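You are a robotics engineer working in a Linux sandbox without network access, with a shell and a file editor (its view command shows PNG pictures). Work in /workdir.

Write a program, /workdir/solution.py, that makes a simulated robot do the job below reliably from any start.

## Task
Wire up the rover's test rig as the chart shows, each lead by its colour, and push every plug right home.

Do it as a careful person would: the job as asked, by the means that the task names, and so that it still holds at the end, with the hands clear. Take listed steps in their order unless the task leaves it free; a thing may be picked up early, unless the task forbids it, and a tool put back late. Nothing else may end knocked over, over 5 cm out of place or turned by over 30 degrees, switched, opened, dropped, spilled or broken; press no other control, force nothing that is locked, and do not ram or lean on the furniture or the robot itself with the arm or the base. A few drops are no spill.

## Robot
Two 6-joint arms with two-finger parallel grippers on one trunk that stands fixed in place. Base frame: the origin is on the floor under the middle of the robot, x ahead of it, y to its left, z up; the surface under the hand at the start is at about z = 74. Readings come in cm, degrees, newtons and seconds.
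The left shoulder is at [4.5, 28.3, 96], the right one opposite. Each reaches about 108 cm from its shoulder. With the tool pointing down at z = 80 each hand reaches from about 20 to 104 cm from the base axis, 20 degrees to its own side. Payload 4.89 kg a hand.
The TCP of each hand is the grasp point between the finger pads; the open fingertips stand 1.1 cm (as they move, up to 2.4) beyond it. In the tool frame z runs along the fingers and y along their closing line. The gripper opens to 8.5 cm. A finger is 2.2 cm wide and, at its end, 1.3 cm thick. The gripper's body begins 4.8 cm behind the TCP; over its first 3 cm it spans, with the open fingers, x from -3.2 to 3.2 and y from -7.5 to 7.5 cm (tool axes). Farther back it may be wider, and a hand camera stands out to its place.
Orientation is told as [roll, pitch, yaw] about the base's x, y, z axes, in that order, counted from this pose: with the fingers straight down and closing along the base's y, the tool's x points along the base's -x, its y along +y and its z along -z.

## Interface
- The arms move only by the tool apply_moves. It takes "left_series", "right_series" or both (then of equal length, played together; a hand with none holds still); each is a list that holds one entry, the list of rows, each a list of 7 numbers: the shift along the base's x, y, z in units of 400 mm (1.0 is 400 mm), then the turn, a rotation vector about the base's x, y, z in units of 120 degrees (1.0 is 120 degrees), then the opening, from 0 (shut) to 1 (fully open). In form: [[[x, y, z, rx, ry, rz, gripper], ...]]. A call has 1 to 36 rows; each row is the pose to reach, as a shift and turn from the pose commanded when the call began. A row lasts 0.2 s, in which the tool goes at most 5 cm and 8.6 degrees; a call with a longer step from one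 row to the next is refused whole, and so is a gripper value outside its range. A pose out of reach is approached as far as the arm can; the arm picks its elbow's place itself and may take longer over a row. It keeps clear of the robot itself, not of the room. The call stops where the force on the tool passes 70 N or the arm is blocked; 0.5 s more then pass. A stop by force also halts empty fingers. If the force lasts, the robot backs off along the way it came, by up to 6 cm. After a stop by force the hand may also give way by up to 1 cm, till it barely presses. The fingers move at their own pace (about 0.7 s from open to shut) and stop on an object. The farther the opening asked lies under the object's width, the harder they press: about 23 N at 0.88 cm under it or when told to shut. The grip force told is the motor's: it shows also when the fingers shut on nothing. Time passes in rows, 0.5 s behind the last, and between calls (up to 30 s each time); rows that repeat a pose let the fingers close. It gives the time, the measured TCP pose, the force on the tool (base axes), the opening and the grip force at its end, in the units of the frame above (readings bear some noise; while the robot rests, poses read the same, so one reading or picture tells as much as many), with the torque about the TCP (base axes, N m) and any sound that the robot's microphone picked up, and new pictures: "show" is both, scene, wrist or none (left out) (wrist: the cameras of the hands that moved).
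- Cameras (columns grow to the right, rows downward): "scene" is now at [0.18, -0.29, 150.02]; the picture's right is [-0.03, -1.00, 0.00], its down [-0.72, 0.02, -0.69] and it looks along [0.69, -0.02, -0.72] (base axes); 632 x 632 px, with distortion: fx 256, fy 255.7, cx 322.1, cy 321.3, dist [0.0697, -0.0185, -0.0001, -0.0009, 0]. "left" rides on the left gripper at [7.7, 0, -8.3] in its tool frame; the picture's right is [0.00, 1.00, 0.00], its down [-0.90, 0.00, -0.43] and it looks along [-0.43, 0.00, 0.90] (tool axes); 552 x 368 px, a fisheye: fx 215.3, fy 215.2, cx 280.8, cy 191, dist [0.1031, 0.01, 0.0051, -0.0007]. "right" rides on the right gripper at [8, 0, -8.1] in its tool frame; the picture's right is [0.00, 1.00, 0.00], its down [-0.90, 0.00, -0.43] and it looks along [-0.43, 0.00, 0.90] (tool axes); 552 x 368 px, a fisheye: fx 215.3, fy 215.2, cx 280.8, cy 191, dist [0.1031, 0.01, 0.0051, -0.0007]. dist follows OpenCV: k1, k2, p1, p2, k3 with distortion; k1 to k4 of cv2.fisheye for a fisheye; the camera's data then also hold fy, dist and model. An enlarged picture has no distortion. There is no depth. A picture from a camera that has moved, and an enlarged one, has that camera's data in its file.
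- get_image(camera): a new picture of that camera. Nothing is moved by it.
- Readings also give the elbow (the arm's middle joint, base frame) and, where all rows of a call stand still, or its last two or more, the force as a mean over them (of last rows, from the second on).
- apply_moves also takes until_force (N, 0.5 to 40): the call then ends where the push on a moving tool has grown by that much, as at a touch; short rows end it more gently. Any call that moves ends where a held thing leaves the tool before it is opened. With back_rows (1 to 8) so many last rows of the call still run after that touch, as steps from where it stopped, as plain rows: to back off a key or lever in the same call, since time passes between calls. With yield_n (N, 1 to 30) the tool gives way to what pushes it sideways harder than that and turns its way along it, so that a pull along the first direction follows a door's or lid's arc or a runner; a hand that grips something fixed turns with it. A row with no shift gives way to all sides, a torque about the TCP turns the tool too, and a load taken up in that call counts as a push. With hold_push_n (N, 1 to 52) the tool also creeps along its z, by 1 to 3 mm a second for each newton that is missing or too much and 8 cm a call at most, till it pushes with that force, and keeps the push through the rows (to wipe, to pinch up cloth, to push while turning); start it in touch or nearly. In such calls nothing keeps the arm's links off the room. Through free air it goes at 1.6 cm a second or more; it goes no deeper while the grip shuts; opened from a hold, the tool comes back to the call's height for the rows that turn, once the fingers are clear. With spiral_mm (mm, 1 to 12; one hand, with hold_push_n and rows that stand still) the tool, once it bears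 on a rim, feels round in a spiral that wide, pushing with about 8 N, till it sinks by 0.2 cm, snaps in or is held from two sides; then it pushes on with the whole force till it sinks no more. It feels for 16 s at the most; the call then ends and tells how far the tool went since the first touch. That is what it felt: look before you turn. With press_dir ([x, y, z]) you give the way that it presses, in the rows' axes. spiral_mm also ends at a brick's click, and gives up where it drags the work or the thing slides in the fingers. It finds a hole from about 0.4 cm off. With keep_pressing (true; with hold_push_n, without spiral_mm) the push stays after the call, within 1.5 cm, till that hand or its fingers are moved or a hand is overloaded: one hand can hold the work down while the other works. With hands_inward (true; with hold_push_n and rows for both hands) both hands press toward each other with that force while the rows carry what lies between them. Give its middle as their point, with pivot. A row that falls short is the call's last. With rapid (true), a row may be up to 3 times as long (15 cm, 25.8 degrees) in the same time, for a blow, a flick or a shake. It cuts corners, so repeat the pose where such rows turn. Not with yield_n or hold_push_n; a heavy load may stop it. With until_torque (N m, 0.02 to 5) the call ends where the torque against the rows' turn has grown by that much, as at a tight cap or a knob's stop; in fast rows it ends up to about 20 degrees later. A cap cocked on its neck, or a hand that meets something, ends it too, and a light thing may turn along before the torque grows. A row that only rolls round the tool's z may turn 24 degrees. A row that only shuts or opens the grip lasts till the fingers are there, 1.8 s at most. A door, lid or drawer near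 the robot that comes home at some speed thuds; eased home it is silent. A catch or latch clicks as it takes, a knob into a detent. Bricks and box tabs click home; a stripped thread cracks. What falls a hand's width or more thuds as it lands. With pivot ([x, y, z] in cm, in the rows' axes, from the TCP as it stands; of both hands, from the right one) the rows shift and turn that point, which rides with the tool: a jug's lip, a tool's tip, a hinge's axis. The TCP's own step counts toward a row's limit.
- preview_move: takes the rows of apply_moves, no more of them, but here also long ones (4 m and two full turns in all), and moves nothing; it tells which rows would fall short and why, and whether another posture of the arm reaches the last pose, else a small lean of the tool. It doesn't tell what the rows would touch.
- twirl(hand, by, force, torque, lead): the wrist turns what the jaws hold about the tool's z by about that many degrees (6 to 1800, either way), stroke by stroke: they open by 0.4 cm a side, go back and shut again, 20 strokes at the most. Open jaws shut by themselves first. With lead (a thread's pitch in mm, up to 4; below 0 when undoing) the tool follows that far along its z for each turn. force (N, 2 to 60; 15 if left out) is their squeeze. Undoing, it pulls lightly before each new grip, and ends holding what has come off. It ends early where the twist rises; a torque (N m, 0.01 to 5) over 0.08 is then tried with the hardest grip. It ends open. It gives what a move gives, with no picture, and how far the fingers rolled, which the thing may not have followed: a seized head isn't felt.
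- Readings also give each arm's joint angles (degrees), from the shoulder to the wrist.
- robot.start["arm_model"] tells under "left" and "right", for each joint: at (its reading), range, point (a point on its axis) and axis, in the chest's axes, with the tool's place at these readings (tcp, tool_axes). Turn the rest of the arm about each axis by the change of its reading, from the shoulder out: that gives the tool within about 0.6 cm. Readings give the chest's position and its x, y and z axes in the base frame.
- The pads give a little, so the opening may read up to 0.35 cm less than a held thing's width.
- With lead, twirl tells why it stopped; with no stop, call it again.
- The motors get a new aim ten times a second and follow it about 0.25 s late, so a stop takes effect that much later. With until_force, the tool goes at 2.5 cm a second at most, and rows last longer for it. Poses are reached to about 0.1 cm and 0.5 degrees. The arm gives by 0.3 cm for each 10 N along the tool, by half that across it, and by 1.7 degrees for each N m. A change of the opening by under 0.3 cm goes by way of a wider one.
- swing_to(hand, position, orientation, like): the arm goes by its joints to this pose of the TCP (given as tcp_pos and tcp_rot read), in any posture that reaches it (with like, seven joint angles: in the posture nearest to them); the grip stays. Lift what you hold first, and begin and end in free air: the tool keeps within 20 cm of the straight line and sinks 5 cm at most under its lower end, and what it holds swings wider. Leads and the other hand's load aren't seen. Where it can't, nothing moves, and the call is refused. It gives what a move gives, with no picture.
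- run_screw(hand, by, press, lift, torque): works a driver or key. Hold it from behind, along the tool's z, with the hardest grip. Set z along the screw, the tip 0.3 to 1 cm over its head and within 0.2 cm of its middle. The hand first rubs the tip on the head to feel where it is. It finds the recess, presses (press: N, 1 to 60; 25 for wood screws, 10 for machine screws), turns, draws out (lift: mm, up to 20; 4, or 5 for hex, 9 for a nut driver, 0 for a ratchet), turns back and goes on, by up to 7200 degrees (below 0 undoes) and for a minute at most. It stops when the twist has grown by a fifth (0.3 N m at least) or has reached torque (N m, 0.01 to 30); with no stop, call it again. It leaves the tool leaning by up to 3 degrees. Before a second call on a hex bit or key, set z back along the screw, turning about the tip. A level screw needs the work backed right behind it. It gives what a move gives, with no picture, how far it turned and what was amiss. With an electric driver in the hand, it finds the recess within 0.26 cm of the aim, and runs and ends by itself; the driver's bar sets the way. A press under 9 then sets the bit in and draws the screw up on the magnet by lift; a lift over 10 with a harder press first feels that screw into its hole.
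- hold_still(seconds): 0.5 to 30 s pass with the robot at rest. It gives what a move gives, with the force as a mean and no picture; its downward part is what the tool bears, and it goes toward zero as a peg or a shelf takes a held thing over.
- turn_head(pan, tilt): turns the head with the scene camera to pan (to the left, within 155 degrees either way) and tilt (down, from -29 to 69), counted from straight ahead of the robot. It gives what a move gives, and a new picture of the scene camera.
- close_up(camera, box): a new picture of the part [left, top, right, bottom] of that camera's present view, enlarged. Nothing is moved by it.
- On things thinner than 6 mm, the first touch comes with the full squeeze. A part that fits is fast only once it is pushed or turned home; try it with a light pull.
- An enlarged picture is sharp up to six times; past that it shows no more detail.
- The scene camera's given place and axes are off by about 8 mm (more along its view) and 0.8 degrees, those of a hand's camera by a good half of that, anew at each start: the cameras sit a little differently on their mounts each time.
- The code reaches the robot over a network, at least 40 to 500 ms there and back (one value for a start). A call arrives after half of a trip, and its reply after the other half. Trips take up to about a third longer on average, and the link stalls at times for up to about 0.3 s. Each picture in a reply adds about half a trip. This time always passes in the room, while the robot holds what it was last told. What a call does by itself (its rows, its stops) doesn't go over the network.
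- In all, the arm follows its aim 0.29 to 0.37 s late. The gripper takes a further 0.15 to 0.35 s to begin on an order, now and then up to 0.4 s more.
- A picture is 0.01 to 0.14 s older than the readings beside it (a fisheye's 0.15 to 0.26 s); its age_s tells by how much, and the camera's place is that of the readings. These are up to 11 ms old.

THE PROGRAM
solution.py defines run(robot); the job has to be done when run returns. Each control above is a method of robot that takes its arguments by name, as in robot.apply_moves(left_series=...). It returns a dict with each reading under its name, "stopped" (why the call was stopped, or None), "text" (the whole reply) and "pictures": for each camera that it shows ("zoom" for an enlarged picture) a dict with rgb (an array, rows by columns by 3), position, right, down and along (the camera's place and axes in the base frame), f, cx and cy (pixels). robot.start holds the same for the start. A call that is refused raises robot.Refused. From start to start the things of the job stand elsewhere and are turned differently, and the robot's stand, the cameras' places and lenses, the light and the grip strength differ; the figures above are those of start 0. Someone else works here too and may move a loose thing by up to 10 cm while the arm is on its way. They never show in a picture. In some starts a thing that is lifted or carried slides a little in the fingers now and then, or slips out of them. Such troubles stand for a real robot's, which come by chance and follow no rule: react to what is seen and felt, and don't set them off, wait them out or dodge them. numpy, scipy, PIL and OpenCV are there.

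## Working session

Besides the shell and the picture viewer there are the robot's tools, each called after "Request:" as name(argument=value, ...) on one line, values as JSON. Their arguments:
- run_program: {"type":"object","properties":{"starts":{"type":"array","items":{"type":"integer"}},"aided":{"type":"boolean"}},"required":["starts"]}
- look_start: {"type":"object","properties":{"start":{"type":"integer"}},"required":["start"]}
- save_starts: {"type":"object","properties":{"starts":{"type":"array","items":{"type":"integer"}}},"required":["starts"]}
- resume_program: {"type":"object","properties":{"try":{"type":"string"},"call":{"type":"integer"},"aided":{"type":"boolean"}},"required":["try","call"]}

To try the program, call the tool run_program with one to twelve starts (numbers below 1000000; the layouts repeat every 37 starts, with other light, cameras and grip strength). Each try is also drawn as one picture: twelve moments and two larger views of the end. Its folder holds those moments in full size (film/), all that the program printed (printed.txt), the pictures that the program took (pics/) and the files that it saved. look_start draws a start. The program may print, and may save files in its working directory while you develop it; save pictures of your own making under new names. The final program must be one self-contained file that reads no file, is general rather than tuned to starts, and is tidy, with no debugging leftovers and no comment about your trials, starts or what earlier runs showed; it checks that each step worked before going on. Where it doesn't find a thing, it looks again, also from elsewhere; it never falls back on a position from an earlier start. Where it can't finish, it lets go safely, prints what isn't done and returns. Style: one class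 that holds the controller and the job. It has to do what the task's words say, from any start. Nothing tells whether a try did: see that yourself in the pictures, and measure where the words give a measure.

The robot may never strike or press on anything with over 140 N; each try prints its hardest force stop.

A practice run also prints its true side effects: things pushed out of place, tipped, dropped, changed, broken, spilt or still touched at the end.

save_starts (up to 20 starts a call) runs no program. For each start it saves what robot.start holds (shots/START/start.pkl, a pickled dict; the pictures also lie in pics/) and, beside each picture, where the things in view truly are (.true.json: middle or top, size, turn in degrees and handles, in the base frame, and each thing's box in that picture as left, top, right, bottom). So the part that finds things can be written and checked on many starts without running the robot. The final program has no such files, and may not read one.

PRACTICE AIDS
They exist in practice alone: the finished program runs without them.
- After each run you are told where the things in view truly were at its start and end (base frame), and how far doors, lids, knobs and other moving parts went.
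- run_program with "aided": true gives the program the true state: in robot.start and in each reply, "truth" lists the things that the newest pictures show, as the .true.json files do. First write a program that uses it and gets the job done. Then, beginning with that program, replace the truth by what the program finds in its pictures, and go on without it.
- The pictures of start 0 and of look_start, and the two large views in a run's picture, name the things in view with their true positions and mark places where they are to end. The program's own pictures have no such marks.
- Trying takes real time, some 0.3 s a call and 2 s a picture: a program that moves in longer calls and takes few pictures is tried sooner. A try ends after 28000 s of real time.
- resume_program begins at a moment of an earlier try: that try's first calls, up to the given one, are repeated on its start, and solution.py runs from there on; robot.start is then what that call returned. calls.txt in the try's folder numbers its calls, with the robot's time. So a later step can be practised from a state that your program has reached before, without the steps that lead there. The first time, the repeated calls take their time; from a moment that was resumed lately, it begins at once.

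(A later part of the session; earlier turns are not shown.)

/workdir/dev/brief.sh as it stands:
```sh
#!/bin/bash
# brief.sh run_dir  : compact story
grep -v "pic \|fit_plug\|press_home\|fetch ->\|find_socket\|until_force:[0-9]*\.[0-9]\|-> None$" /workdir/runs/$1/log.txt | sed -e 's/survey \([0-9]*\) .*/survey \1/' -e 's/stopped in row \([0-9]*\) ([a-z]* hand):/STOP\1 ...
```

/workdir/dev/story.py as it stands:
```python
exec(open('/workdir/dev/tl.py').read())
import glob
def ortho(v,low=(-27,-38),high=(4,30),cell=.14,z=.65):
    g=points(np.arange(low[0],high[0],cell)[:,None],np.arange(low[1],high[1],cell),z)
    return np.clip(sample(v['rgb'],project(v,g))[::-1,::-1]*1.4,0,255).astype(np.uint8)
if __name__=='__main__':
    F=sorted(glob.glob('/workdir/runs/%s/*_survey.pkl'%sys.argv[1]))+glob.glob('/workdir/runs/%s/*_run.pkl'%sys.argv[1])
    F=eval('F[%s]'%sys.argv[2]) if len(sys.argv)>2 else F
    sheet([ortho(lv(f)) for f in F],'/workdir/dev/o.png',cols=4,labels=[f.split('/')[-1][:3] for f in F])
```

Request:
run_program(starts=[1,2,3,7,9,10,12,13,15,19], aided=true)

```text
start 1: the program ran to its end; ended at 864 s after 477 calls; force stops 0; side effects: none; picture: runs/014_start1/film.png
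truly, at the start (base frame, cm): white lead middle [61.3, 9.3, 74.3]; white plug middle [73.9, 11.3, 74.6], turned -93.0 degrees; white plug middle [73.6, 5.7, 74.6], turned -93.0 degrees; blue lead middle [57.8, 27.3, 74.3]; blue plug middle [70.5, 28.7, 74.6], turned -97.0 degrees; blue plug middle [69.9, 23.1, 74.6], turned -97.0 degrees; yellow lead middle [55.4, -13.8, 74.3]; yellow plug middle [68.2, -12.5, 74.6], turned -97.0 degrees; yellow plug middle [67.5, -18.1, 74.6], turned -97.0 degrees; green lead middle [58.6, -1.9, 74.3]; green plug middle [71.5, -1.2, 74.6], turned -100.0 degrees; green plug middle [70.6, -6.8, 74.6], turned -100.0 degrees; red lead middle [54.7, -22.2, 74.3]; red plug middle [67.4, -22.4, 74.6], turned -104.0 degrees; red plug middle [66.1, -27.9, 74.6], turned -104.0 degrees
truly, at the end (base frame, cm): white lead middle [65.9, 16.3, 75.4]; white plug middle [77.9, 24.0, 76.7], turned -90.0 degrees; white plug middle [77.9, 9.1, 76.8], turned -90.0 degrees; blue lead middle [65.9, 12.0, 75.2]; blue plug middle [77.9, 16.0, 76.8], turned -90.0 degrees; blue plug middle [77.9, 5.3, 76.8], turned -90.0 degrees; yellow lead middle [66.0, -6.3, 75.2]; yellow plug middle [78.1, 1.5, 76.7], turned -89.0 degrees; yellow plug middle [78.1, -13.0, 76.8], turned -90.0 degrees; green lead middle [66.3, -11.5, 75.2]; green plug middle [78.1, -2.3, 76.7], turned -90.0 degrees; green plug middle [78.1, -21.0, 76.7], turned -90.0 degrees; red lead middle [66.8, -17.6, 75.4]; red plug middle [77.8, -6.1, 76.8], turned -90.0 degrees; red plug middle [78.0, -29.0, 76.8], turned -90.0 degrees
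All ten plugs are home.
t=864 {'GPS': 2, 'CAM': 2}

start 2: the program ran to its end; ended at 723 s after 354 calls; force stops 0; side effects: none; picture: runs/014_start2/film.png
truly, at the start (base frame, cm): white lead middle [60.7, 11.8, 74.3]; white plug middle [73.4, 11.4, 74.6], turned -105.0 degrees; white plug middle [72.0, 5.9, 74.6], turned -105.0 degrees; blue lead middle [56.9, 19.9, 74.3]; blue plug middle [69.1, 23.6, 74.6], turned -86.0 degrees; blue plug middle [69.5, 18.0, 74.6], turned -86.0 degrees; yellow lead middle [59.5, -15.7, 74.3]; yellow plug middle [71.4, -13.6, 74.6], turned -80.0 degrees; yellow plug middle [72.4, -19.1, 74.6], turned -80.0 degrees; green lead middle [57.5, 0.1, 74.3]; green plug middle [70.1, -3.0, 74.6], turned -116.0 degrees; green plug middle [67.6, -8.0, 74.6], turned -116.0 degrees; red lead middle [55.1, -27.9, 74.3]; red plug middle [65.3, -20.1, 74.7], turned -66.0 degrees; red plug middle [67.7, -25.2, 74.6], turned -65.0 degrees
truly, at the end (base frame, cm): white lead middle [66.3, 14.5, 75.3]; white plug middle [77.9, 24.0, 76.8], turned -89.0 degrees; white plug middle [77.9, 9.1, 76.8], turned -90.0 degrees; blue lead middle [65.8, 11.5, 75.4]; blue plug middle [77.9, 16.0, 76.8], turned -90.0 degrees; blue plug middle [77.9, 5.3, 76.8], turned -90.0 degrees; yellow lead middle [66.2, -4.2, 75.3]; yellow plug middle [78.1, 1.5, 76.8], turned -89.0 degrees; yellow plug middle [78.1, -13.0, 76.8], turned -90.0 degrees; green lead middle [66.3, -11.4, 75.1]; green plug middle [78.1, -2.3, 76.7], turned -90.0 degrees; green plug middle [78.1, -21.0, 76.8], turned -90.0 degrees; red lead middle [66.7, -17.6, 75.4]; red plug middle [77.8, -6.1, 76.8], turned -90.0 degrees; red plug middle [78.0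, -29.0, 76.8], turned -91.0 degrees
All ten plugs are home.
t=722 {'CAMERA unit': 1, 'DRIVER unit': 1}

start 3: the program ran to its end; ended at 959 s after 497 calls; force stops 0; side effects: none; picture: runs/014_start3/film.png
truly, at the start (base frame, cm): white lead middle [59.9, 9.5, 74.4]; white plug middle [72.3, 7.1, 74.6], turned -111.0 degrees; white plug middle [70.3, 1.9, 74.6], turned -113.0 degrees; blue lead middle [59.4, 17.3, 74.4]; blue plug middle [72.0, 19.6, 74.6], turned -91.0 degrees; blue plug middle [71.6, 14.3, 74.6], turned -95.0 degrees; yellow lead middle [55.3, -21.8, 74.3]; yellow plug middle [66.5, -15.0, 74.6], turned -75.0 degrees; yellow plug middle [68.0, -20.7, 74.7], turned -70.0 degrees; green lead middle [57.3, -3.2, 74.3]; green plug middle [70.2, -2.9, 74.6], turned -101.0 degrees; green plug middle [69.1, -8.4, 74.6], turned -101.0 degrees; red lead middle [60.5, -26.6, 74.4]; red plug middle [72.2, -31.9, 74.6], turned -121.0 degrees; red plug middle [68.7, -36.2, 74.6], turned -126.0 degrees
truly, at the end (base frame, cm): white lead middle [67.8, 7.9, 75.7]; white plug middle [77.9, 19.0, 76.8], turned -90.0 degrees; white plug middle [77.9, 4.1, 76.7], turned -90.0 degrees; blue lead middle [66.5, 8.6, 75.5]; blue plug middle [77.9, 11.0, 76.8], turned -90.0 degrees; blue plug middle [77.7, 0.7, 77.0], turned -102.0 degrees; yellow lead middle [66.8, -13.9, 75.2]; yellow plug middle [78.1, -3.5, 76.8], turned -90.0 degrees; yellow plug middle [78.1, -18.0, 76.8], turned -90.0 degrees; green lead middle [67.4, -14.0, 74.9]; green plug middle [77.3, 0.7, 74.6], turned -45.0 degrees; green plug middle [78.1, -25.9, 76.8], turned -90.0 degrees; red lead middle [67.3, -22.8, 75.9]; red plug middle [78.0,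 -11.1, 76.8], turned -89.0 degrees; red plug middle [78.0, -34.0, 76.8], turned -90.0 degrees
Not done: blue lead in CAM, green lead in DRIVE
t=958 {'CAMERA unit': 1, 'DRIVE': 12}

start 7: the program ran to its end; ended at 1204 s after 622 calls; force stops 0; side effects: none; picture: runs/014_start7/film.png
truly, at the start (base frame, cm): white lead middle [71.2, 21.1, 74.3]; white plug middle [83.9, 20.9, 74.6], turned -103.0 degrees; white plug middle [82.6, 15.5, 74.6], turned -103.0 degrees; blue lead middle [63.0, 25.7, 74.4]; blue plug middle [75.8, 25.7, 74.6], turned -103.0 degrees; blue plug middle [74.5, 20.2, 74.6], turned -104.0 degrees; yellow lead middle [63.0, -8.5, 74.3]; yellow plug middle [75.6, -2.3, 74.6], turned -67.0 degrees; yellow plug middle [73.4, -5.7, 74.6], turned -52.0 degrees; green lead middle [72.6, 3.3, 74.3]; green plug middle [84.4, 2.9, 74.6], turned -89.0 degrees; green plug middle [84.5, -2.7, 74.6], turned -89.0 degrees; red lead middle [72.1, -15.8, 74.3]; red plug middle [84.8, -14.1, 74.6], turned -95.0 degrees; red plug middle [84.1, -19.5, 74.6], turned -100.0 degrees
truly, at the end (base frame, cm): white lead middle [76.0, 25.4, 75.5]; white plug middle [87.9, 34.0, 76.8], turned -90.0 degrees; white plug middle [87.9, 19.1, 76.8], turned -90.0 degrees; blue lead middle [76.0, 22.7, 75.3]; blue plug middle [87.9, 26.0, 76.8], turned -90.0 degrees; blue plug middle [87.9, 15.3, 76.8], turned -90.0 degrees; yellow lead middle [77.4, 6.6, 75.1]; yellow plug middle [88.1, 11.5, 76.8], turned -90.0 degrees; yellow plug middle [88.1, -3.0, 76.8], turned -90.0 degrees; green lead middle [84.1, 1.9, 76.1]; green plug middle [88.1, 7.7, 76.8], turned -90.0 degrees; green plug middle [88.1, -10.9, 76.8], turned -93.0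 degrees; red lead middle [76.6, -7.8, 75.2]; red plug middle [87.6, 3.7, 76.7], turned -86.0 degrees; red plug middle [88.0, -19.0, 76.8], turned -90.0 degrees
Not done: red lead in POWER
t=1204 {'RADIO': 2, 'POWER': 12}

start 9: the program ran to its end; ended at 774 s after 402 calls; force stops 0; side effects: none; picture: runs/014_start9/film.png
truly, at the start (base frame, cm): white lead middle [61.4, 18.9, 74.4]; white plug middle [73.9, 15.0, 74.6], turned -118.0 degrees; white plug middle [70.4, 10.4, 74.6], turned -117.0 degrees; blue lead middle [57.4, 23.4, 74.3]; blue plug middle [69.8, 26.8, 74.6], turned -87.0 degrees; blue plug middle [69.9, 21.8, 74.7], turned -85.0 degrees; yellow lead middle [66.7, -8.3, 74.3]; yellow plug middle [79.0, -4.4, 74.6], turned -85.0 degrees; yellow plug middle [79.5, -10.0, 74.6], turned -85.0 degrees; green lead middle [66.0, 4.2, 74.3]; green plug middle [78.2, 9.5, 74.6], turned -89.0 degrees; green plug middle [78.3, 3.9, 74.6], turned -89.0 degrees; red lead middle [57.2, -24.8, 74.3]; red plug middle [69.0, -19.8, 74.6], turned -80.0 degrees; red plug middle [70.0, -25.3, 74.6], turned -80.0 degrees
truly, at the end (base frame, cm): white lead middle [71.4, 19.3, 75.3]; white plug middle [82.9, 28.9, 76.8], turned -88.0 degrees; white plug middle [82.9, 14.0, 76.8], turned -89.0 degrees; blue lead middle [70.8, 16.1, 75.4]; blue plug middle [82.9, 21.0, 76.8], turned -90.0 degrees; blue plug middle [82.9, 10.3, 76.8], turned -91.0 degrees; yellow lead middle [71.8, -3.9, 75.5]; yellow plug middle [83.1, 6.5, 76.9], turned -89.0 degrees; yellow plug middle [83.1, -8.0, 76.8], turned -90.0 degrees; green lead middle [71.4, -7.3, 75.3]; green plug middle [83.1, 2.7, 76.8], turned -89.0 degrees; green plug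 middle [83.1, -16.0, 76.8], turned -90.0 degrees; red lead middle [72.5, -10.2, 75.5]; red plug middle [83.0, -1.1, 76.8], turned -90.0 degrees; red plug middle [83.0, -24.0, 76.8], turned -91.0 degrees
All ten plugs are home.
t=774 {'CAM': 2, 'RADIO': 2}

start 10: the program ran to its end; ended at 774 s after 402 calls; force stops 0; side effects: none; picture: runs/014_start10/film.png
truly, at the start (base frame, cm): white lead middle [68.9, -4.4, 74.3]; white plug middle [79.8, 2.1, 74.6], turned -72.0 degrees; white plug middle [81.6, -3.2, 74.6], turned -72.0 degrees; blue lead middle [68.9, 17.5, 74.3]; blue plug middle [81.5, 19.3, 74.6], turned -95.0 degrees; blue plug middle [81.0, 13.7, 74.6], turned -95.0 degrees; yellow lead middle [60.9, -12.2, 74.3]; yellow plug middle [73.8, -13.2, 74.6], turned -107.0 degrees; yellow plug middle [72.1, -18.5, 74.7], turned -107.0 degrees; green lead middle [72.7, -18.5, 74.3]; green plug middle [85.2, -15.1, 74.6], turned -87.0 degrees; green plug middle [85.4, -20.7, 74.6], turned -87.0 degrees; red lead middle [59.8, -30.7, 74.2]; red plug middle [71.4, -25.2, 74.6], turned -77.0 degrees; red plug middle [72.6, -30.7, 74.6], turned -77.0 degrees
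truly, at the end (base frame, cm): white lead middle [76.1, 5.0, 75.3]; white plug middle [87.9, 14.0, 76.8], turned -89.0 degrees; white plug middle [87.9, -0.8, 76.8], turned -90.0 degrees; blue lead middle [75.8, 2.0, 75.5]; blue plug middle [87.9, 6.0, 76.8], turned -90.0 degrees; blue plug middle [87.9, -4.6, 76.8], turned -91.0 degrees; yellow lead middle [75.9, -15.5, 75.5]; yellow plug middle [88.1, -8.4, 76.8], turned -90.0 degrees; yellow plug middle [88.1, -23.0, 76.9], turned -90.0 degrees; green lead middle [76.4, -21.2, 75.2]; green plug middle [88.1, -12.3, 76.8], turned -90.0 degrees; green plug middle [88.2, -31.0, 76.8], turned -90.0 degrees; red lead middle [76.9, -27.5, 75.4]; red plug middle [88.0, -16.1, 76.8], turned -90.0 degrees; red plug middle [88.0, -38.9, 76.8], turned -91.0 degrees
All ten plugs are home.
t=774 {'CAM': 4}

start 12: the program ran to its end; ended at 658 s after 346 calls; force stops 0; side effects: none; picture: runs/014_start12/film.png
truly, at the start (base frame, cm): white lead middle [57.0, -2.4, 74.3]; white plug middle [66.4, 6.5, 74.6], turned -59.0 degrees; white plug middle [68.8, 1.5, 74.6], turned -61.0 degrees; blue lead middle [54.5, 19.7, 74.3]; blue plug middle [67.2, 20.2, 74.6], turned -100.0 degrees; blue plug middle [66.2, 14.6, 74.6], turned -100.0 degrees; yellow lead middle [56.8, -23.6, 74.4]; yellow plug middle [67.1, -15.8, 74.6], turned -68.0 degrees; yellow plug middle [69.3, -20.8, 74.6], turned -70.0 degrees; green lead middle [60.1, -9.5, 74.4]; green plug middle [72.0, -4.0, 74.6], turned -73.0 degrees; green plug middle [72.8, -9.5, 74.6], turned -80.0 degrees; red lead middle [56.3, -27.5, 74.5]; red plug middle [69.1, -28.4, 74.6], turned -106.0 degrees; red plug middle [67.3, -33.8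, 74.6], turned -102.0 degrees
truly, at the end (base frame, cm): white lead middle [66.0, 11.7, 75.3]; white plug middle [77.9, 19.0, 76.8], turned -90.0 degrees; white plug middle [77.9, 4.1, 76.8], turned -90.0 degrees; blue lead middle [65.7, 5.4, 75.5]; blue plug middle [77.9, 11.0, 76.9], turned -89.0 degrees; blue plug middle [77.9, 0.3, 76.8], turned -90.0 degrees; yellow lead middle [67.9, -15.4, 75.3]; yellow plug middle [78.1, -3.5, 76.8], turned -89.0 degrees; yellow plug middle [78.2, -18.0, 76.8], turned -90.0 degrees; green lead middle [66.3, -16.5, 75.3]; green plug middle [78.1, -7.3, 76.7], turned -90.0 degrees; green plug middle [78.1, -26.0, 76.8], turned -91.0 degrees; red lead middle [68.5, -23.6, 75.5]; red plug middle [77.8, -27.2, 74.8], turned -142.0 degrees; red plug middle [78.0, -34.0, 76.8], turned -90.0 degrees
Not done: red lead in POWER
t=658 {'POWER': 12}

start 13: the program ran to its end; ended at 728 s after 376 calls; force stops 0; side effects: none; picture: runs/014_start13/film.png
truly, at the start (base frame, cm): white lead middle [62.9, 10.7, 74.3]; white plug middle [75.6, 13.4, 74.6], turned -97.0 degrees; white plug middle [74.9, 7.8, 74.6], turned -97.0 degrees; blue lead middle [53.9, 10.2, 74.2]; blue plug middle [65.7, 15.0, 74.6], turned -80.0 degrees; blue plug middle [66.6, 9.5, 74.6], turned -80.0 degrees; yellow lead middle [66.9, -15.9, 74.4]; yellow plug middle [77.8, -10.0, 74.6], turned -75.0 degrees; yellow plug middle [79.9, -14.0, 74.6], turned -74.0 degrees; green lead middle [64.7, -0.8, 74.3]; green plug middle [77.6, 0.9, 74.6], turned -95.0 degrees; green plug middle [77.1, -4.7, 74.6], turned -95.0 degrees; red lead middle [66.3, -21.5, 74.3]; red plug middle [79.1, -21.6, 74.6], turned -102.0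 degrees; red plug middle [77.8, -27.0, 74.6], turned -103.0 degrees
truly, at the end (base frame, cm): white lead middle [71.1, 16.8, 75.3]; white plug middle [82.9, 24.0, 76.8], turned -90.0 degrees; white plug middle [82.9, 9.1, 76.8], turned -90.0 degrees; blue lead middle [70.7, 11.4, 75.2]; blue plug middle [82.9, 16.0, 76.7], turned -90.0 degrees; blue plug middle [82.9, 5.3, 76.8], turned -90.0 degrees; yellow lead middle [71.0, -6.5, 75.2]; yellow plug middle [83.1, 1.5, 76.8], turned -90.0 degrees; yellow plug middle [83.0, -13.1, 76.8], turned -87.0 degrees; green lead middle [71.3, -11.5, 75.4]; green plug middle [83.1, -2.3, 76.8], turned -90.0 degrees; green plug middle [83.1, -21.0, 76.8], turned -90.0 degrees; red lead middle [71.9, -17.6, 75.4]; red plug middle [83.0, -6.1, 76.8], turned -90.0 degrees; red plug middle [83.0, -29.0, 76.8], turned -90.0 degrees
All ten plugs are home.
t=728 {'POWER': 4}

start 15: the program ran to its end; ended at 536 s after 298 calls; force stops 0; side effects: none; picture: runs/014_start15/film.png
truly, at the start (base frame, cm): white lead middle [54.4, 0.9, 74.3]; white plug middle [66.7, -1.5, 74.6], turned -111.0 degrees; white plug middle [65.1, -6.1, 74.6], turned -112.0 degrees; blue lead middle [60.1, 8.4, 74.3]; blue plug middle [72.0, 12.1, 74.6], turned -85.0 degrees; blue plug middle [73.1, 6.6, 74.6], turned -86.0 degrees; yellow lead middle [60.9, -24.1, 74.3]; yellow plug middle [73.8, -23.4, 74.6], turned -100.0 degrees; yellow plug middle [72.9, -28.9, 74.6], turned -100.0 degrees; green lead middle [57.1, -14.6, 74.3]; green plug middle [69.8, -12.1, 74.6], turned -91.0 degrees; green plug middle [69.7, -17.7, 74.6], turned -91.0 degrees; red lead middle [53.3, -35.1, 74.3]; red plug middle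 [66.0, -34.3, 74.6], turned -99.0 degrees; red plug middle [65.2, -39.8, 74.6], turned -99.0 degrees
truly, at the end (base frame, cm): white lead middle [66.0, 5.7, 75.5]; white plug middle [77.9, 14.0, 76.8], turned -90.0 degrees; white plug middle [77.9, -0.8, 76.8], turned -90.0 degrees; blue lead middle [66.2, 3.4, 75.3]; blue plug middle [77.9, 6.0, 76.8], turned -90.0 degrees; blue plug middle [77.9, -4.6, 76.8], turned -91.0 degrees; yellow lead middle [66.0, -16.2, 75.3]; yellow plug middle [78.1, -8.5, 76.8], turned -90.0 degrees; yellow plug middle [78.2, -23.0, 76.8], turned -90.0 degrees; green lead middle [66.3, -21.5, 75.4]; green plug middle [78.1, -12.3, 76.8], turned -90.0 degrees; green plug middle [78.2, -31.0, 76.8], turned -90.0 degrees; red lead middle [66.9, -27.6, 75.4]; red plug middle [78.0, -16.1, 76.8], turned -90.0 degrees; red plug middle [78.0, -39.0, 76.8], turned -90.0 degrees
All ten plugs are home.
t=536 {}

start 19: the program ran to its end; ended at 669 s after 296 calls; force stops 0; side effects: none; picture: runs/014_start19/film.png
truly, at the start (base frame, cm): white lead middle [61.6, 7.8, 74.3]; white plug middle [74.1, 7.9, 74.6], turned -95.0 degrees; white plug middle [73.3, 2.4, 74.6], turned -107.0 degrees; blue lead middle [61.6, 18.1, 74.3]; blue plug middle [73.4, 23.3, 74.6], turned -76.0 degrees; blue plug middle [74.3, 17.7, 74.6], turned -79.0 degrees; yellow lead middle [54.7, -17.0, 74.3]; yellow plug middle [67.6, -17.0, 74.6], turned -103.0 degrees; yellow plug middle [66.3, -22.5, 74.6], turned -103.0 degrees; green lead middle [62.7, -13.2, 74.3]; green plug middle [72.6, -11.3, 74.6], turned -58.0 degrees; green plug middle [75.6, -16.0, 74.6], turned -58.0 degrees; red lead middle [50.8, -35.1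, 74.3]; red plug middle [61.2, -27.6, 74.6], turned -67.0 degrees; red plug middle [63.4, -32.7, 74.6], turned -67.0 degrees
truly, at the end (base frame, cm): white lead middle [66.0, 11.3, 75.2]; white plug middle [77.9, 19.0, 76.8], turned -90.0 degrees; white plug middle [77.9, 4.1, 76.8], turned -90.0 degrees; blue lead middle [65.7, 5.2, 75.3]; blue plug middle [77.9, 11.0, 76.7], turned -90.0 degrees; blue plug middle [77.9, 0.3, 76.8], turned -90.0 degrees; yellow lead middle [66.0, -10.5, 75.3]; yellow plug middle [78.1, -3.5, 76.8], turned -90.0 degrees; yellow plug middle [78.1, -18.0, 76.8], turned -90.0 degrees; green lead middle [67.3, -14.0, 75.3]; green plug middle [78.1, -7.3, 76.8], turned -90.0 degrees; green plug middle [78.1, -26.0, 76.8], turned -90.0 degrees; red lead middle [66.9, -22.6, 75.4]; red plug middle [78.0, -11.1, 76.8], turned -90.0 degrees; red plug middle [78.0, -34.0, 76.8], turned -90.0 degrees
All ten plugs are home.
t=668 {}
```

```bash
cd /workdir/dev; for s in 3 7 12; do echo "== $s"; python3 acts.py 014_start$s | cut -c1-260; done
```

```text
== 3
1 (DRIVER unit) g[-10.38 -4.88] y-12 s0.80 {RADIO unit:0.32} hov{} pT1.79 <F8.79 STOP> HOME
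5 (POWER) r[-7.12 -28.5 ] y-30 s0.84 {} hov{} pT1.78 HOME
9 (12 V unit) r[-10.62 -32.75] y-36 s0.85 {} hov{} pT1.79 HOME
13 (RADIO unit) y[-8.5 -12.62] y0 s0.75 {} hov{red:[0. 0.56]} way [0. 0. 0.] brush=T pT1.79 HOME
17 (RADIO) y[-11.5 -7.5] y24 s0.79 {} hov{green:[0. 1.25]} way [0. 0. 0.] brush=T pT1.80 HOME
21 (DRIVE) g[-2.38 4.25] y45 s0.80 {} hov{} hem TOW pF1.07 tow=None
23 (DRIVE) g[-2.38 4.25] y45 s0.80 {} hov{} hem TOW pF1.06 tow=None
25 (DRIVE) g[-2.38 4.25] y45 s0.80 {} hov{} hem TOW pF1.09 tow=None
27 (DRIVE) g[-2.38 4.25] y45 s0.80 {} hov{} hem pF2.58
29 (GPS unit) w[-7. 10.62] y-21 s0.77 {CAMERA unit:0.98} hov{} pT1.81 HOME
33 (GPS) w[-9. 5.38] y-27 s0.78 {DRIVE:0.42} hov{} pT1.78 <F8.30 STOP> HOME
37 (CAM) b[-5.5 19. ] y-18 s0.86 {DRIVE:1.00} hov{} pT1.82 HOME
41 (CAMERA unit) b[-5.12 24.38] y18 s0.87 {} hov{white:[0. 3.23]} hem TOW pT0.20 tow=None
43 (CAMERA unit) b[-7.88 26.5 ] y36 s0.86 {} hov{} pT1.81 HOME
47 (DRIVE) g[-2.5 4.25] y48 s0.61 {} hov{yellow:[0. 0.51] blue:[0.32 2.85] white:[0. 0.43]} hem TOW pF1.08 tow=None
50 (DRIVE) g[-2.5 4.25] y48 s0.61 {} hov{yellow:[0. 0.55] blue:[0.2 2.91] white:[0. 0.46]} hem TOW pF1.07 tow=None
53 (DRIVE) g[-2.38 4.25] y45 s0.61 {} hov{yellow:[0. 0.47] blue:[0.22 2.9 ] white:[0. 0.39]} hem TOW pF1.08 tow=None
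56 (DRIVE) g[-2.5 4.25] y48 s0.61 {} hov{yellow:[0. 0.47] blue:[0.3 2.87] white:[0. 0.41]} hem way [-1.5 0.5 0. ] brush=T pF2.61
59 (DRIVE) g[-2.38 4.25] y45 s0.65 {} hov{yellow:[0. 0.2] blue:[0.18 1.67] white:[0. 0.14]} hem TOW pF1.08 tow=None
62 (DRIVE) g[-2.38 4.25] y45 s0.65 {} hov{yellow:[0. 0.15] blue:[0.17 1.67] white:[0. 0.12]} hem TOW pF1.05 tow=None
65 (DRIVE) g[-2.38 4.25] y45 s0.65 {} hov{yellow:[0. 0.13] blue:[0.16 1.77]} hem TOW pF1.07 tow=None
68 (DRIVE) g[-2.38 4.25] y45 s0.64 {} hov{blue:[0.17 1.69] white:[0. 0.13]} hem way [-1. 3. 0.] brush=T pF2.61
71 pF2.61 pF2.62 pF2.62 inspFalse pT1.84 HOME
84
== 7
1 (CAMERA unit) b[-13.5 14.25] y-12 s0.83 {} hov{white:[0. 2.29]} way [0. 0. 0.] brush=T pT1.80 HOME
5 (GPS unit) w[-5.38 9.5 ] y-15 s0.81 {} hov{} pT1.81 HOME
9 (RADIO) y[-13.88 -13.75] y24 s0.79 {} hov{green:[0. 2.21]} hem TOW pT0.33 tow=None
11 (DRIVE) g[-5. -8.62] y0 s0.78 {} hov{} pT1.82 HOME
15 (12 V unit) r[-5.12 -31.12] y-12 s0.81 {} hov{} pT1.82 HOME
19 (GPS) w[-6.62 4. ] y-12 s0.81 {CAM:0.48} hov{} pT1.81 HOME
23 (CAM) b[-12.25 7. ] y-54 s0.85 {} hov{white:[0. 1.16]} way [0. 0. 0.] brush=T pT1.76 HOME
27 (RADIO) y[-18.88 -16. ] y9 s0.77 {} hov{yellow:[0. 2.63]} hem TOW pT0.28 tow=None
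29 (RADIO) y[-23.62 -15.5 ] y12 s0.78 {} hov{} pT1.80 <F6.30 STOP> HOME
33 (POWER) r[-4.5 -25.5] y-6 s0.82 {RADIO unit:0.25} hov{} pT1.79 spot [ -7. -21.]
37 (POWER) r[-5.62 -20.62] y9 s0.81 {RADIO unit:0.27} hov{} pT1.81 spot [ -7. -20.]
41 (POWER) r[-5.88 -19.88] y12 s0.82 {RADIO unit:0.26} hov{} pT1.79 spot [ -7. -19.]
45 (DRIVER unit) g[-4.75 -14.25] y0 s0.82 {POWER:0.22 RADIO unit:0.59} hov{} pT1.79 HOME
49 (RADIO unit) y[-15.12 -18.5 ] y-57 s0.82 {} hov{red:[0. 0.62]} way [0. 0. 0.] brush=T pT1.78 HOME
53 (POWER) r[-6. -18.62] y18 s0.66 {} hov{green:[1.38 3.22]} TOW pT0.37 tow=None
55 (POWER) r[-10.75 -17.88] y39 s0.83 {} hov{green:[0. 0.12]} pT1.79 HOME
59 pT1.81 HOME pT1.78 HOME pT1.80 HOME inspFalse pT1.83 HOME
73 SEARCH red (POWER) r[-1.6 -9.4] y99 s0.64 {}
78 SEARCH red (POWER) r[-1.6 -9.3] y99 s0.63 {}
83 SEARCH red (POWER) r[-2.1 -8.7] y0 s0.59 {} hov{yellow:[0. 0.18] green:[0.16 0.23]} pT1.80 <F6 STOP> spot [ -9. -15.] <F6 STOP>
91 SEARCH red (POWER) r[-1.8 -9.3] y102 s0.67 {} hov{yellow:[0. 0.3]} TOW pT0.25 tow=None
98 SEARCH red (POWER) r[-9. -11.5] y84 s0.65 {} hov lost
104 SEARCH red (POWER) r[-9. -11.6] y99 s0.69 {} hov lost
110 SEARCH red (POWER) r[-9.1 -11.6] y99 s0.67 {} hov lost
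116 SEARCH red (POWER) r[-9.1 -11.6] y99 s0.67 {} hov lost
122 SEARCH red
== 12
1 (12 V unit) r[-12.12 -30.38] y-15 s0.82 {} hov{} pT1.82 <F8.80 STOP> HOME
5 (RADIO unit) y[-9.5 -16.25] y45 s0.77 {} hov{} pT1.78 HOME
9 (GPS) w[-10.62 5.12] y30 s0.86 {} hov{} pT1.80 <F8.80 STOP> HOME
13 (CAM) b[-13.12 18.25] y-9 s0.84 {GPS unit:0.20} hov{} pT1.82 HOME
17 (GPS unit) w[-12.75 10.5 ] y21 s0.85 {CAMERA unit:0.24} hov{} pT1.81 HOME
21 (CAMERA unit) b[-11.25 23.75] y45 s0.86 {} hov{white:[0. 1.43]} way [0. 0. 0.] brush=T pT1.79 <hold_push_n:17 spiral_mm:5 STOP snap> HOME
26 (DRIVER unit) g[-6.62 -6. ] y9 s0.80 {POWER:1.00} hov{} pT1.79 <F6.60 STOP> HOME
30 (DRIVE) g[-7.38 -0.62] y36 s0.80 {RADIO:0.46} hov{} pT1.81 <F6.20 STOP snap> HOME
34 (RADIO) y[-9.75 -7.62] y39 s0.79 {} hov{green:[0. 3.7]} way [0. 0. 0.] brush=T pT1.80 HOME
38 (POWER) r[-1.38 -23.88] y-57 s0.44 {} hov lost
40 (POWER) r[-1.38 -23.88] y-57 s0.44 {} hov lost
42 (POWER) r[-1.38 -23.88] y-57 s0.44 {} hov lost
44 (POWER) r[-1.38 -23.88] y-57 s0.44 {} hov lost
46 (POWER) r[-1.38 -23.88] y-57 s0.44 {} hov lost
48 (POWER) r[-1.38 -23.88] y-57 s0.44 {} hov lost
50 (POWER) r[-1.38 -23.88] y-57 s0.44 {} hov lost
52 (POWER) r[-1.38 -23.88] y-57 s0.44 {} hov lost
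54 (POWER) r[-1.38 -23.88] y-57 s0.44 {} hov lost
56 (POWER) r[-1.38 -23.88] y-57 s0.44 {} hov lost
58 (POWER) r[-1.38 -23.88] y-57 s0.43 {} hov lost
60 (POWER) r[-1.38 -23.88] y-57 s0.44 {} hov lost
62 pT1.80 HOME
```

```bash
cd /workdir/dev; python3 story.py 014_start3 0:12 && cp o.png o1.png; python3 story.py 014_start7 0:20 && cp o.png o2.png; python3 story.py 014_start12 0:12 && cp o.png o3.png
```

```text
(no output)
```

View /workdir/dev/o1.png

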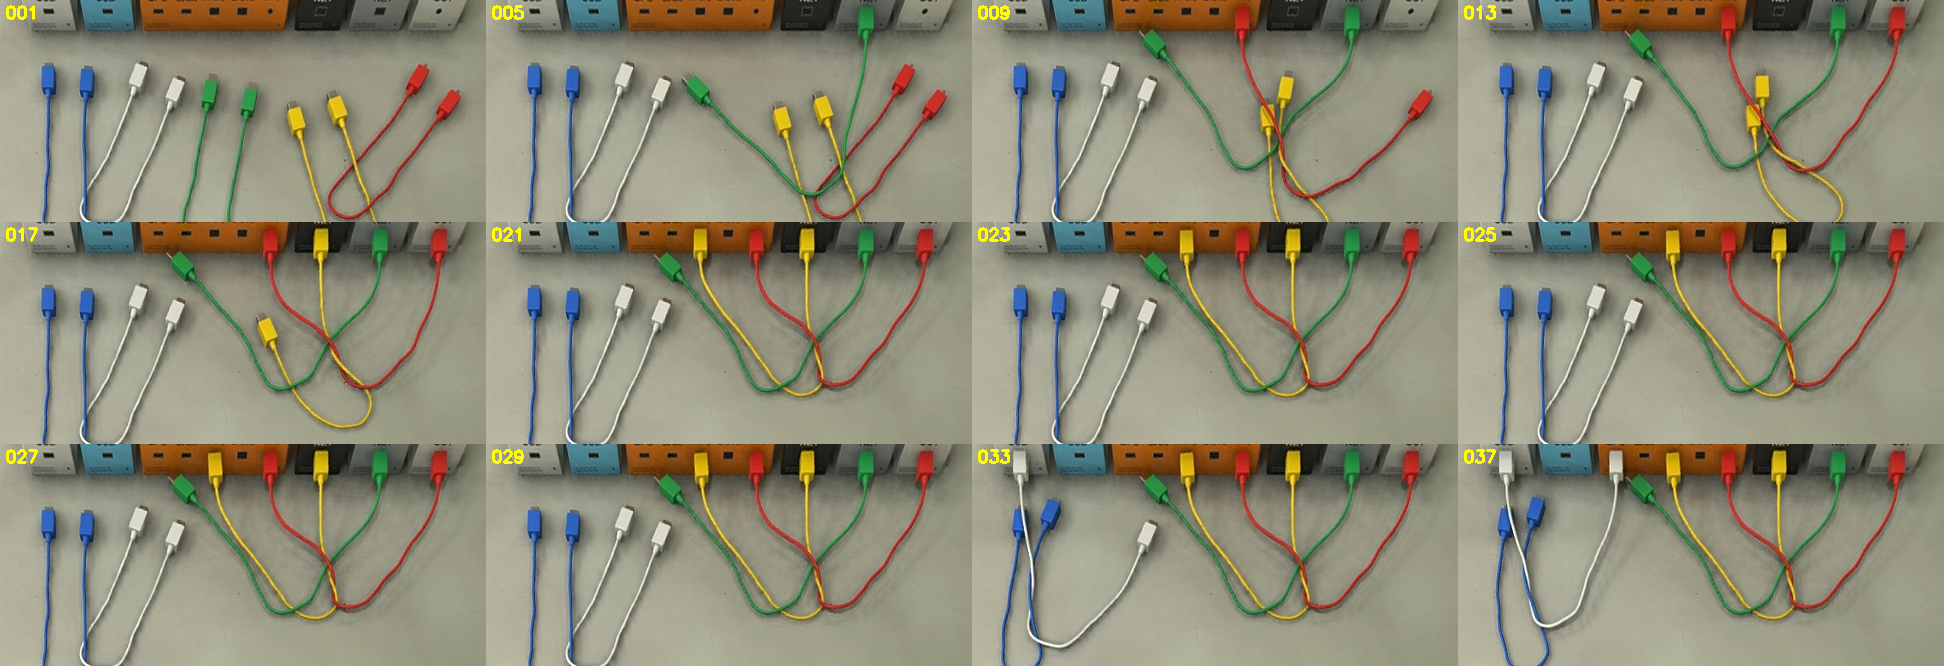

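View /workdir/dev/o2.png

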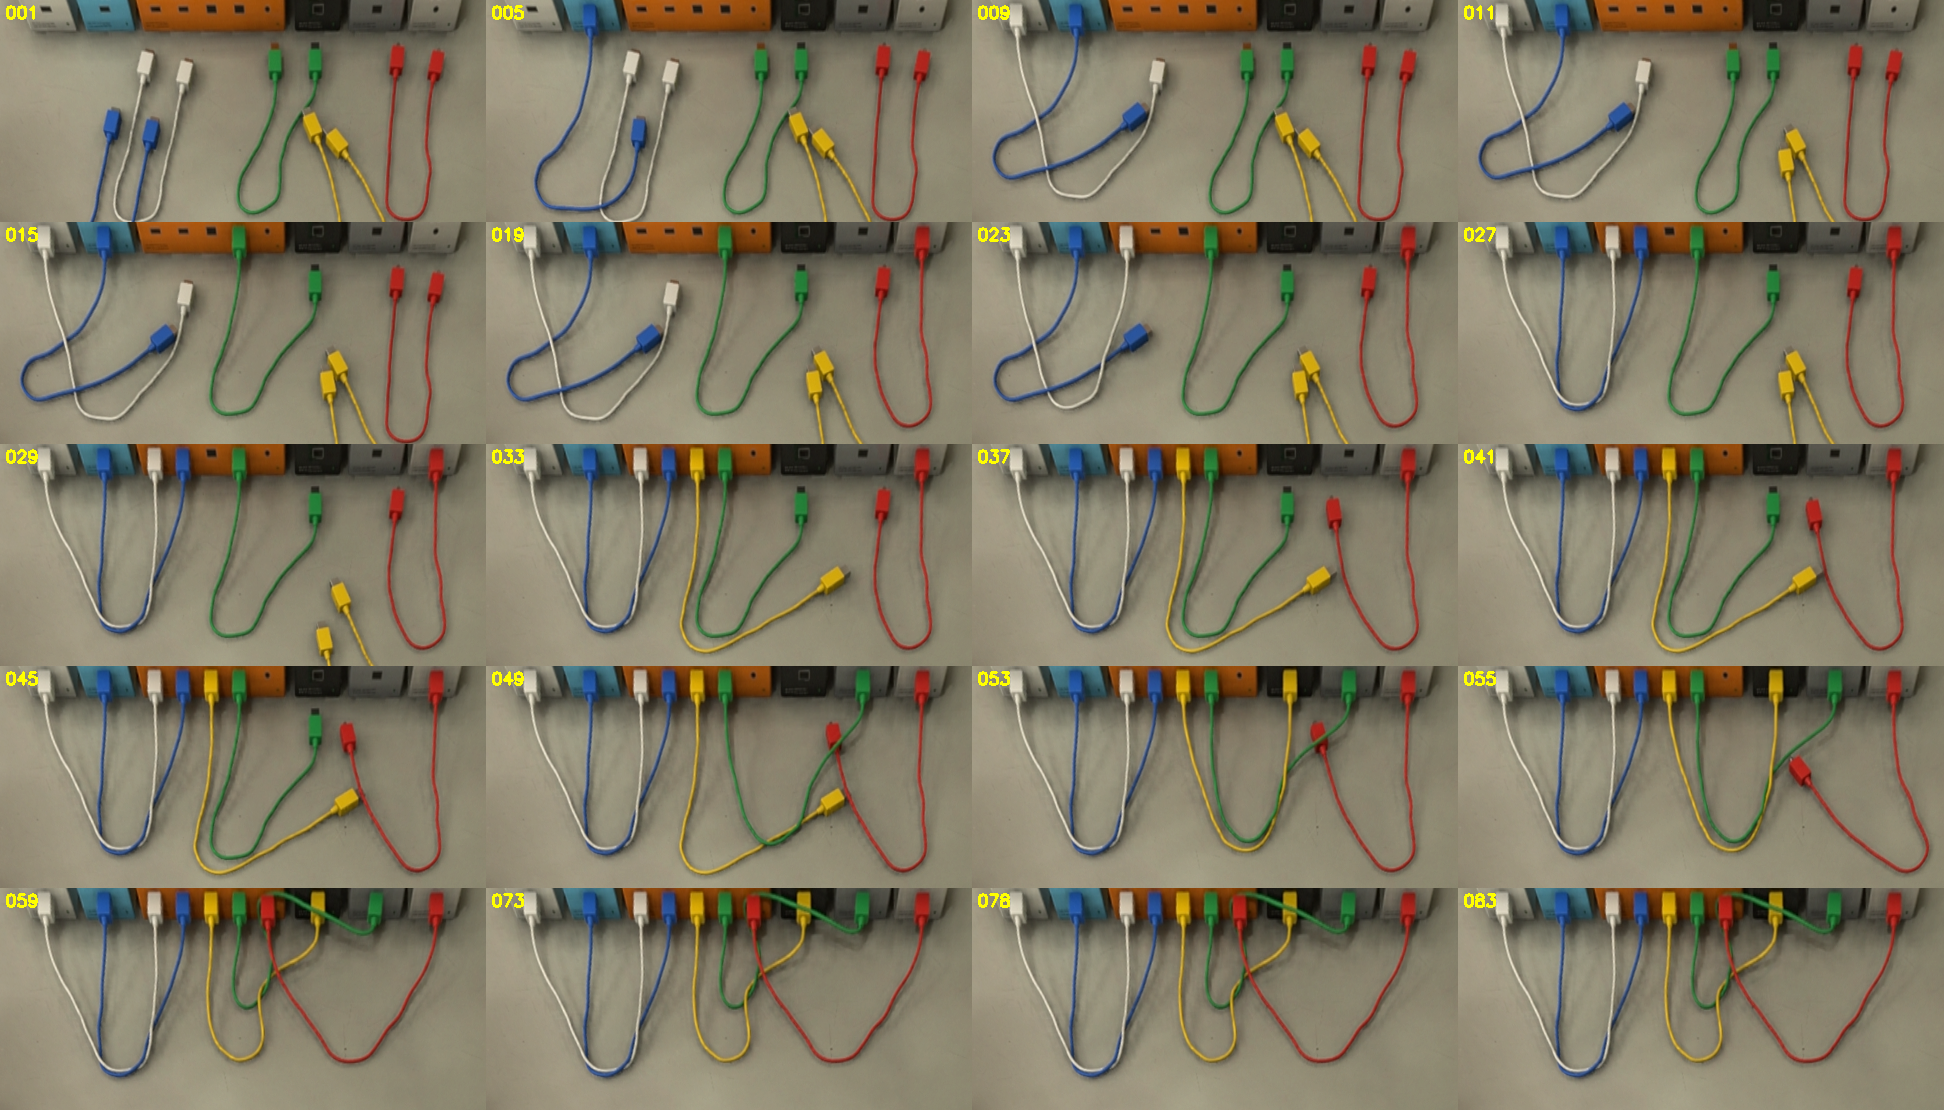

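View /workdir/dev/o3.png

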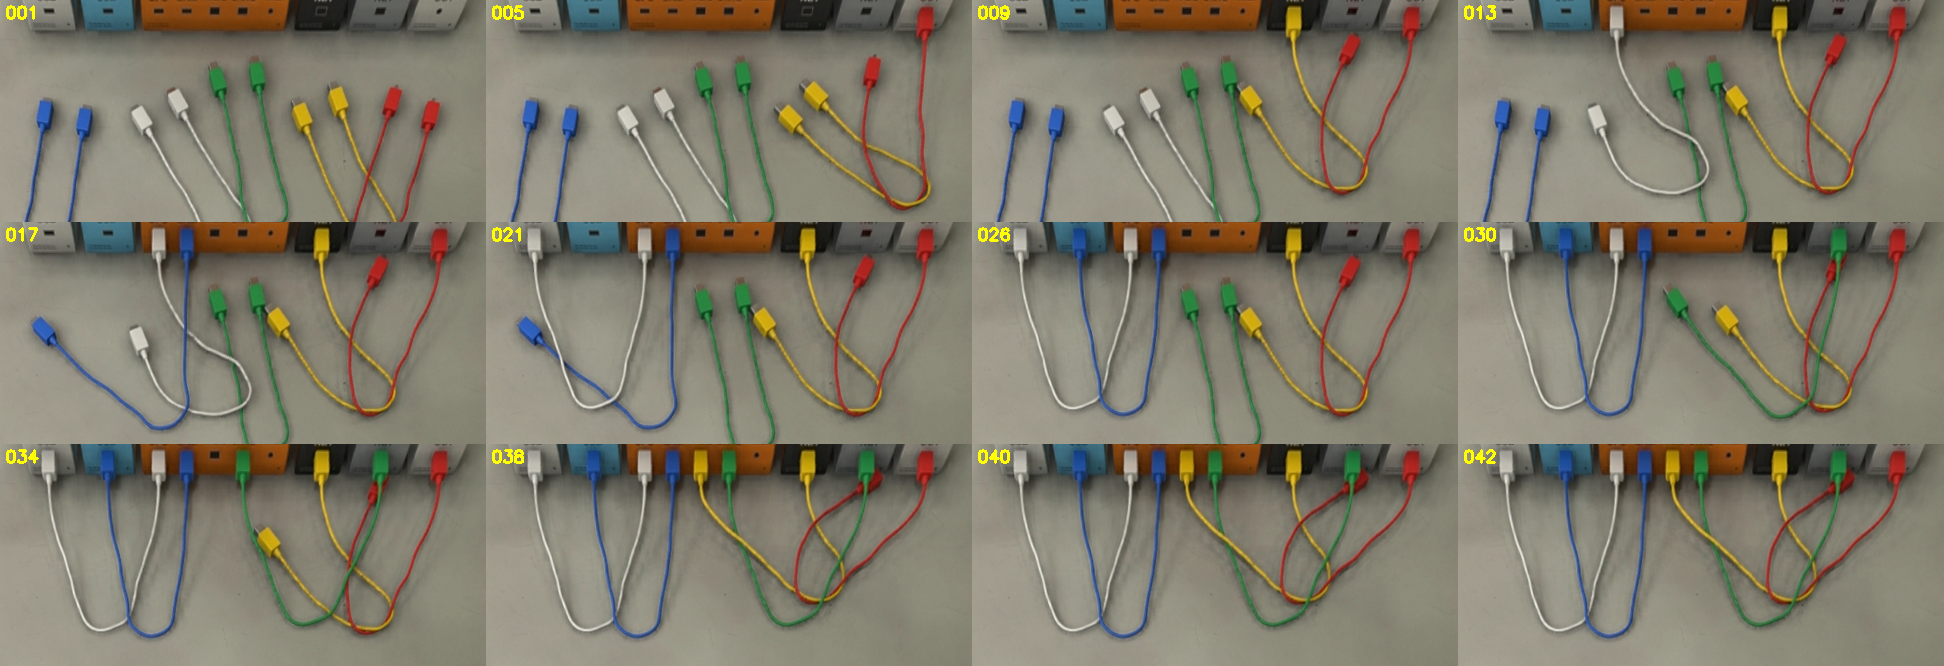

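```bash
cd /workdir/dev; for s in 1 2 9 10 13 15 19; do echo "== $s"; python3 acts.py 014_start$s | grep -v "hov{} pT1.[78][0-9] \(<F[0-9.]* STOP\( snap\)\?> \)\?HOME$" | cut -c1-260; done; ./brief.sh 014_start3 220 | sed -n '/PLAN (DRIVE)/,$p' | head -30
```

```text
== 1
37 (GPS) w[-5.62 4.25] y-6 s0.50 {} hov{blue:[2.79 0. ]} way [0.25 2. 0. ] brush=T pT0.23
39 (GPS) w[-3.38 4.12] y-30 s0.48 {} hov{blue:[0.1 2.24]} hem TOW pT0.25 tow=None
45 pF2.55 pF2.55 pF2.55 inspFalse pT1.81 HOME pT1.81 HOME pT1.77 HOME
61 (CAM) b[-1.75 3.25] y9 s0.47 {} hov{yellow:[0. 0.11]} hem TOW pT0.18 tow=None
63 (CAM) b[-2.88 2.75] y3 s0.78 {} hov{yellow:[0. 0.56]} hem TOW pT0.25 tow=None
65 (CAM) b[-7.38 2.12] y6 s0.86 {} hov{yellow:[0. 2.44]} way [ 2.5 -0.5 0. ] brush=T pT1.79 HOME
69
== 2
33 (CAMERA unit) b[-10. 22.38] y12 s0.84 {} hov{white:[0. 3.23]} way [0. 0.5 0. ] brush=T pF2.61
35 (CAMERA unit) b[-8.75 23.5 ] y30 s0.86 {} hov{white:[0. 2.83]} way [0. 0. 0.] brush=T pT1.80 HOME
39 SEARCH green (DRIVER unit) g[-11. -10.6] y99 s0.64 {} hov{red:[0.75 2.65] yellow:[2.67 0. ]} way [0. 2.25 0. ] brush=T pF2.61
46 (DRIVER unit) g[-11.5 -11. ] y-27 s0.48 {} hov{red:[1.83 4.65] yellow:[0.45 1.45]} way [ 1.5 -3. 0. ] brush=T pT1.81 HOME
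50 pT1.80 HOME
== 9
5 (GPS) w[-13.38 3.38] y-39 s0.78 {} hov{green:[0. 2.29]} way [0. 0.75 0. ] brush=T pT1.80 HOME
25 (CAM) b[-9.62 21.38] y6 s0.57 {} hov{white:[2.32 0. ]} hem TOW pT0.34 tow=None
27 (CAM) b[-13.5 22.38] y30 s0.90 {} hov{blue:[0. 1.44] white:[0. 2.]} hem TOW pT0.31 tow=None
29 (CAM) b[-16.88 21.62] y39 s0.86 {} hov{blue:[0. 3.83] white:[0. 1.53]} way [-0.25 0. 0. ] brush=T pT1.80 HOME
37 (RADIO) y[-2.75 -11. ] y-3 s0.78 {} hov{red:[0. 0.26]} hem TOW pT0.21 tow=None
43 (RADIO) y[-6. -9.62] y0 s0.76 {} hov{red:[0. 4.09] white:[0. 0.11]} way [ 0. -0.5 0. ] brush=T pF2.57
45 (RADIO) y[-5.75 -8.62] y6 s0.65 {} hov{red:[0. 4.08] green:[0. 0.27]} way [-0.25 -0.75 0. ] brush=T pT1.83 <hold_push_n:17 spiral_mm:5 STOP snap> HOME
50 pT1.81 HOME
== 10
5 (RADIO) y[-15.62 -4.62] y-15 s0.82 {} hov{green:[0. 3.42]} way [0. 0.25 0. ] brush=T pT1.80 <F8.40 STOP> HOME
13 (POWER) r[-17.38 -15.88] y60 s0.84 {RADIO unit:0.39} hov{green:[0. 0.77]} way [-0.25 0. 0. ] brush=T pT1.80 HOME
21 (RADIO unit) y[-14.38 -10.88] y-63 s0.85 {} hov{red:[0. 1.99]} way [-0.25 0. 0. ] brush=T pT1.81 HOME
29 (CAM) b[-8.25 22.25] y-3 s0.86 {} hov{} pT1.80 spot [-8. 22.]
33 (CAM) b[-7.12 22. ] y15 s0.85 {} hov{} pT1.79 spot [-7. 22.]
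37 (CAM) b[-5.88 22. ] y18 s0.85 {} hov{} pT1.78 spot [-7. 21.]
41 (CAM) b[-5.88 21.12] y15 s0.86 {} hov{} TOW pT0.28 tow=None
47 (CAM) b[-10.75 19.62] y12 s0.82 {} hov{white:[0. 3.26]} way [ 2.5 -3. 0. ] brush=T pT1.79 <F8.90 STOP> HOME
55
== 13
1 (12 V unit) r[-6.5 -28.62] y-15 s0.81 {} hov{} pT1.80 <hold_push_n:17 spiral_mm:5 STOP snap> HOME
22 (CAM) b[-6.38 7. ] y-18 s0.76 {} hov{white:[1.2 0.61]} way [ 0.5 -1.25 0. ] brush=T pT1.77 HOME
38 (POWER) r[-3. -21.5] y-27 s0.77 {} hov{green:[0.23 3.47]} hem TOW pT0.23 tow=None
40 (POWER) r[-7.25 -13.12] y9 s0.81 {} hov{yellow:[0. 3.85]} way [0.5 3. 0. ] brush=T pF2.61
42 (POWER) r[-6.75 -12.62] y12 s0.81 {} hov{} pF2.61
44 (POWER) r[-6.75 -12.62] y12 s0.80 {} hov{} TOW pT0.25 tow=None
50 pT1.79 HOME
== 15
33 (GPS unit) w[-12.62 7. ] y-21 s0.79 {} hov{blue:[0. 2.36]} way [0. 0. 0.] brush=T pT1.80 <F6.10 STOP> HOME
41
== 19
5 (RADIO) y[-11.88 -13.5 ] y-12 s0.80 {} hov{green:[0. 2.59]} way [ 0. -1. 0.] brush=T pT1.77 <F8.00 STOP> HOME
41
 306 c160 PLAN (DRIVE) g[-2.38 4.25] y45 s0.80 {}
 311 c162 hover right 0 g[-2.45 4.23] y45 s0.89 err[-0.03 0.12 0.05] tyaw45 tilt90 {} hem
 311 c162 TOW right 0 DRIVE 
 320 c167 mv r {until_force:4} ([-5.33 1.43 4.52] R[-0.2 -0.2 44.9]) F [-1.6 0.21 2.1 ] gap 1.07 STOP5 force
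 325 c169 pinch right [-5.29 1.41 0.5 ] R[ 0. 0. 44.8] 0.06 -> False 1.07 [-5.33 1.47 11.9 ]
 328 c171 survey 5
 328 c171 PLAN (DRIVE) g[-2.38 4.25] y45 s0.80 {}
 334 c173 hover right 0 g[-2.43 4.18] y45 s0.89 err[-0.01 0.07 0.05] tyaw45 tilt90 {} hem
 334 c173 TOW right 0 DRIVE 
 340 c176 mv r {until_force:4} ([-5.26 1.37 4.57] R[-0.4 -0.1 44.7]) F [-0.7 -0.7 2.3] gap 1.06 STOP5 force
 345 c178 pinch right [-5.27 1.35 0.5 ] R[ 0. 0. 44.9] 0.06 -> False 1.06 [-5.33 1.24 11.92]
 349 c180 survey 5
 349 c180 PLAN (DRIVE) g[-2.38 4.25] y45 s0.80 {}
 354 c182 hover right 0 g[-2.44 4.19] y45 s0.89 err[-0.02 0.09 0.05] tyaw45 tilt90 {} hem
 354 c182 TOW right 0 DRIVE 
 360 c185 mv r {until_force:4} ([-5.64 1.12 4.33] R[ 0. -0.1 45. ]) F [-2. 0.81 1.3 ] gap 1.09 STOP6 force
 366 c187 pinch right [-5.63 1.02 0.45] R[ 0. 0. 44.9] 0.06 -> False 1.09 [-5.62 1.06 11.88]
 369 c189 survey 5
 369 c189 PLAN (DRIVE) g[-2.38 4.25] y45 s0.80 {}
 375 c191 hover right 0 g[-2.45 4.16] y45 s0.88 err[-0.03 0.06 0.05] tyaw45 tilt90 {} hem
 382 c196 mv r {until_force:4} ([-2.53 4.12 5.13] R[-0.4 -0.1 44.9]) F [ 0.1 -0. 1.6] gap 2.58 STOP3 force
 388 c198 pinch right [-2.53 4.08 0.65] R[ 0. 0. 45.] 0.14 -> False 2.58 [-2.5 4.01 12.05]
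 391 c200 survey 5
 391 c200 PLAN (GPS unit) w[-7. 10.62] y-21 s0.77 {CAMERA unit:0.98}
 396 c202 hover left 0 w[-7.06 10.57] y-21 s0.83 err[-0.02 0.06 0.05] tyaw-21 tilt90 {} 
 404 c206 pinch left [-7.17 10.61 0.65] R[ 0. 0. -21.] 0.14 -> True 1.81 [-7.14 10.69 2.55]
 404 c207 refit ([-0.19 0.04 1.89] R[0. 0. 0.]) err[-0.02 0.06 -0.04] tyaw-21 tilt90
 414 c210 refit ([-0.2 0.09 1.89] R[-0. 0. 0.]) err[ 0.09 0.14 -0.02] tyaw-0 tilt91
 424 c215 mv l {until_force:16} ([-1.58 22.41 4.68] R[0.2 0.4 0.1]) F [-9.19 1.74 -2.7 ] gap 1.81 None heard: snap
 434 c220 survey 6
```

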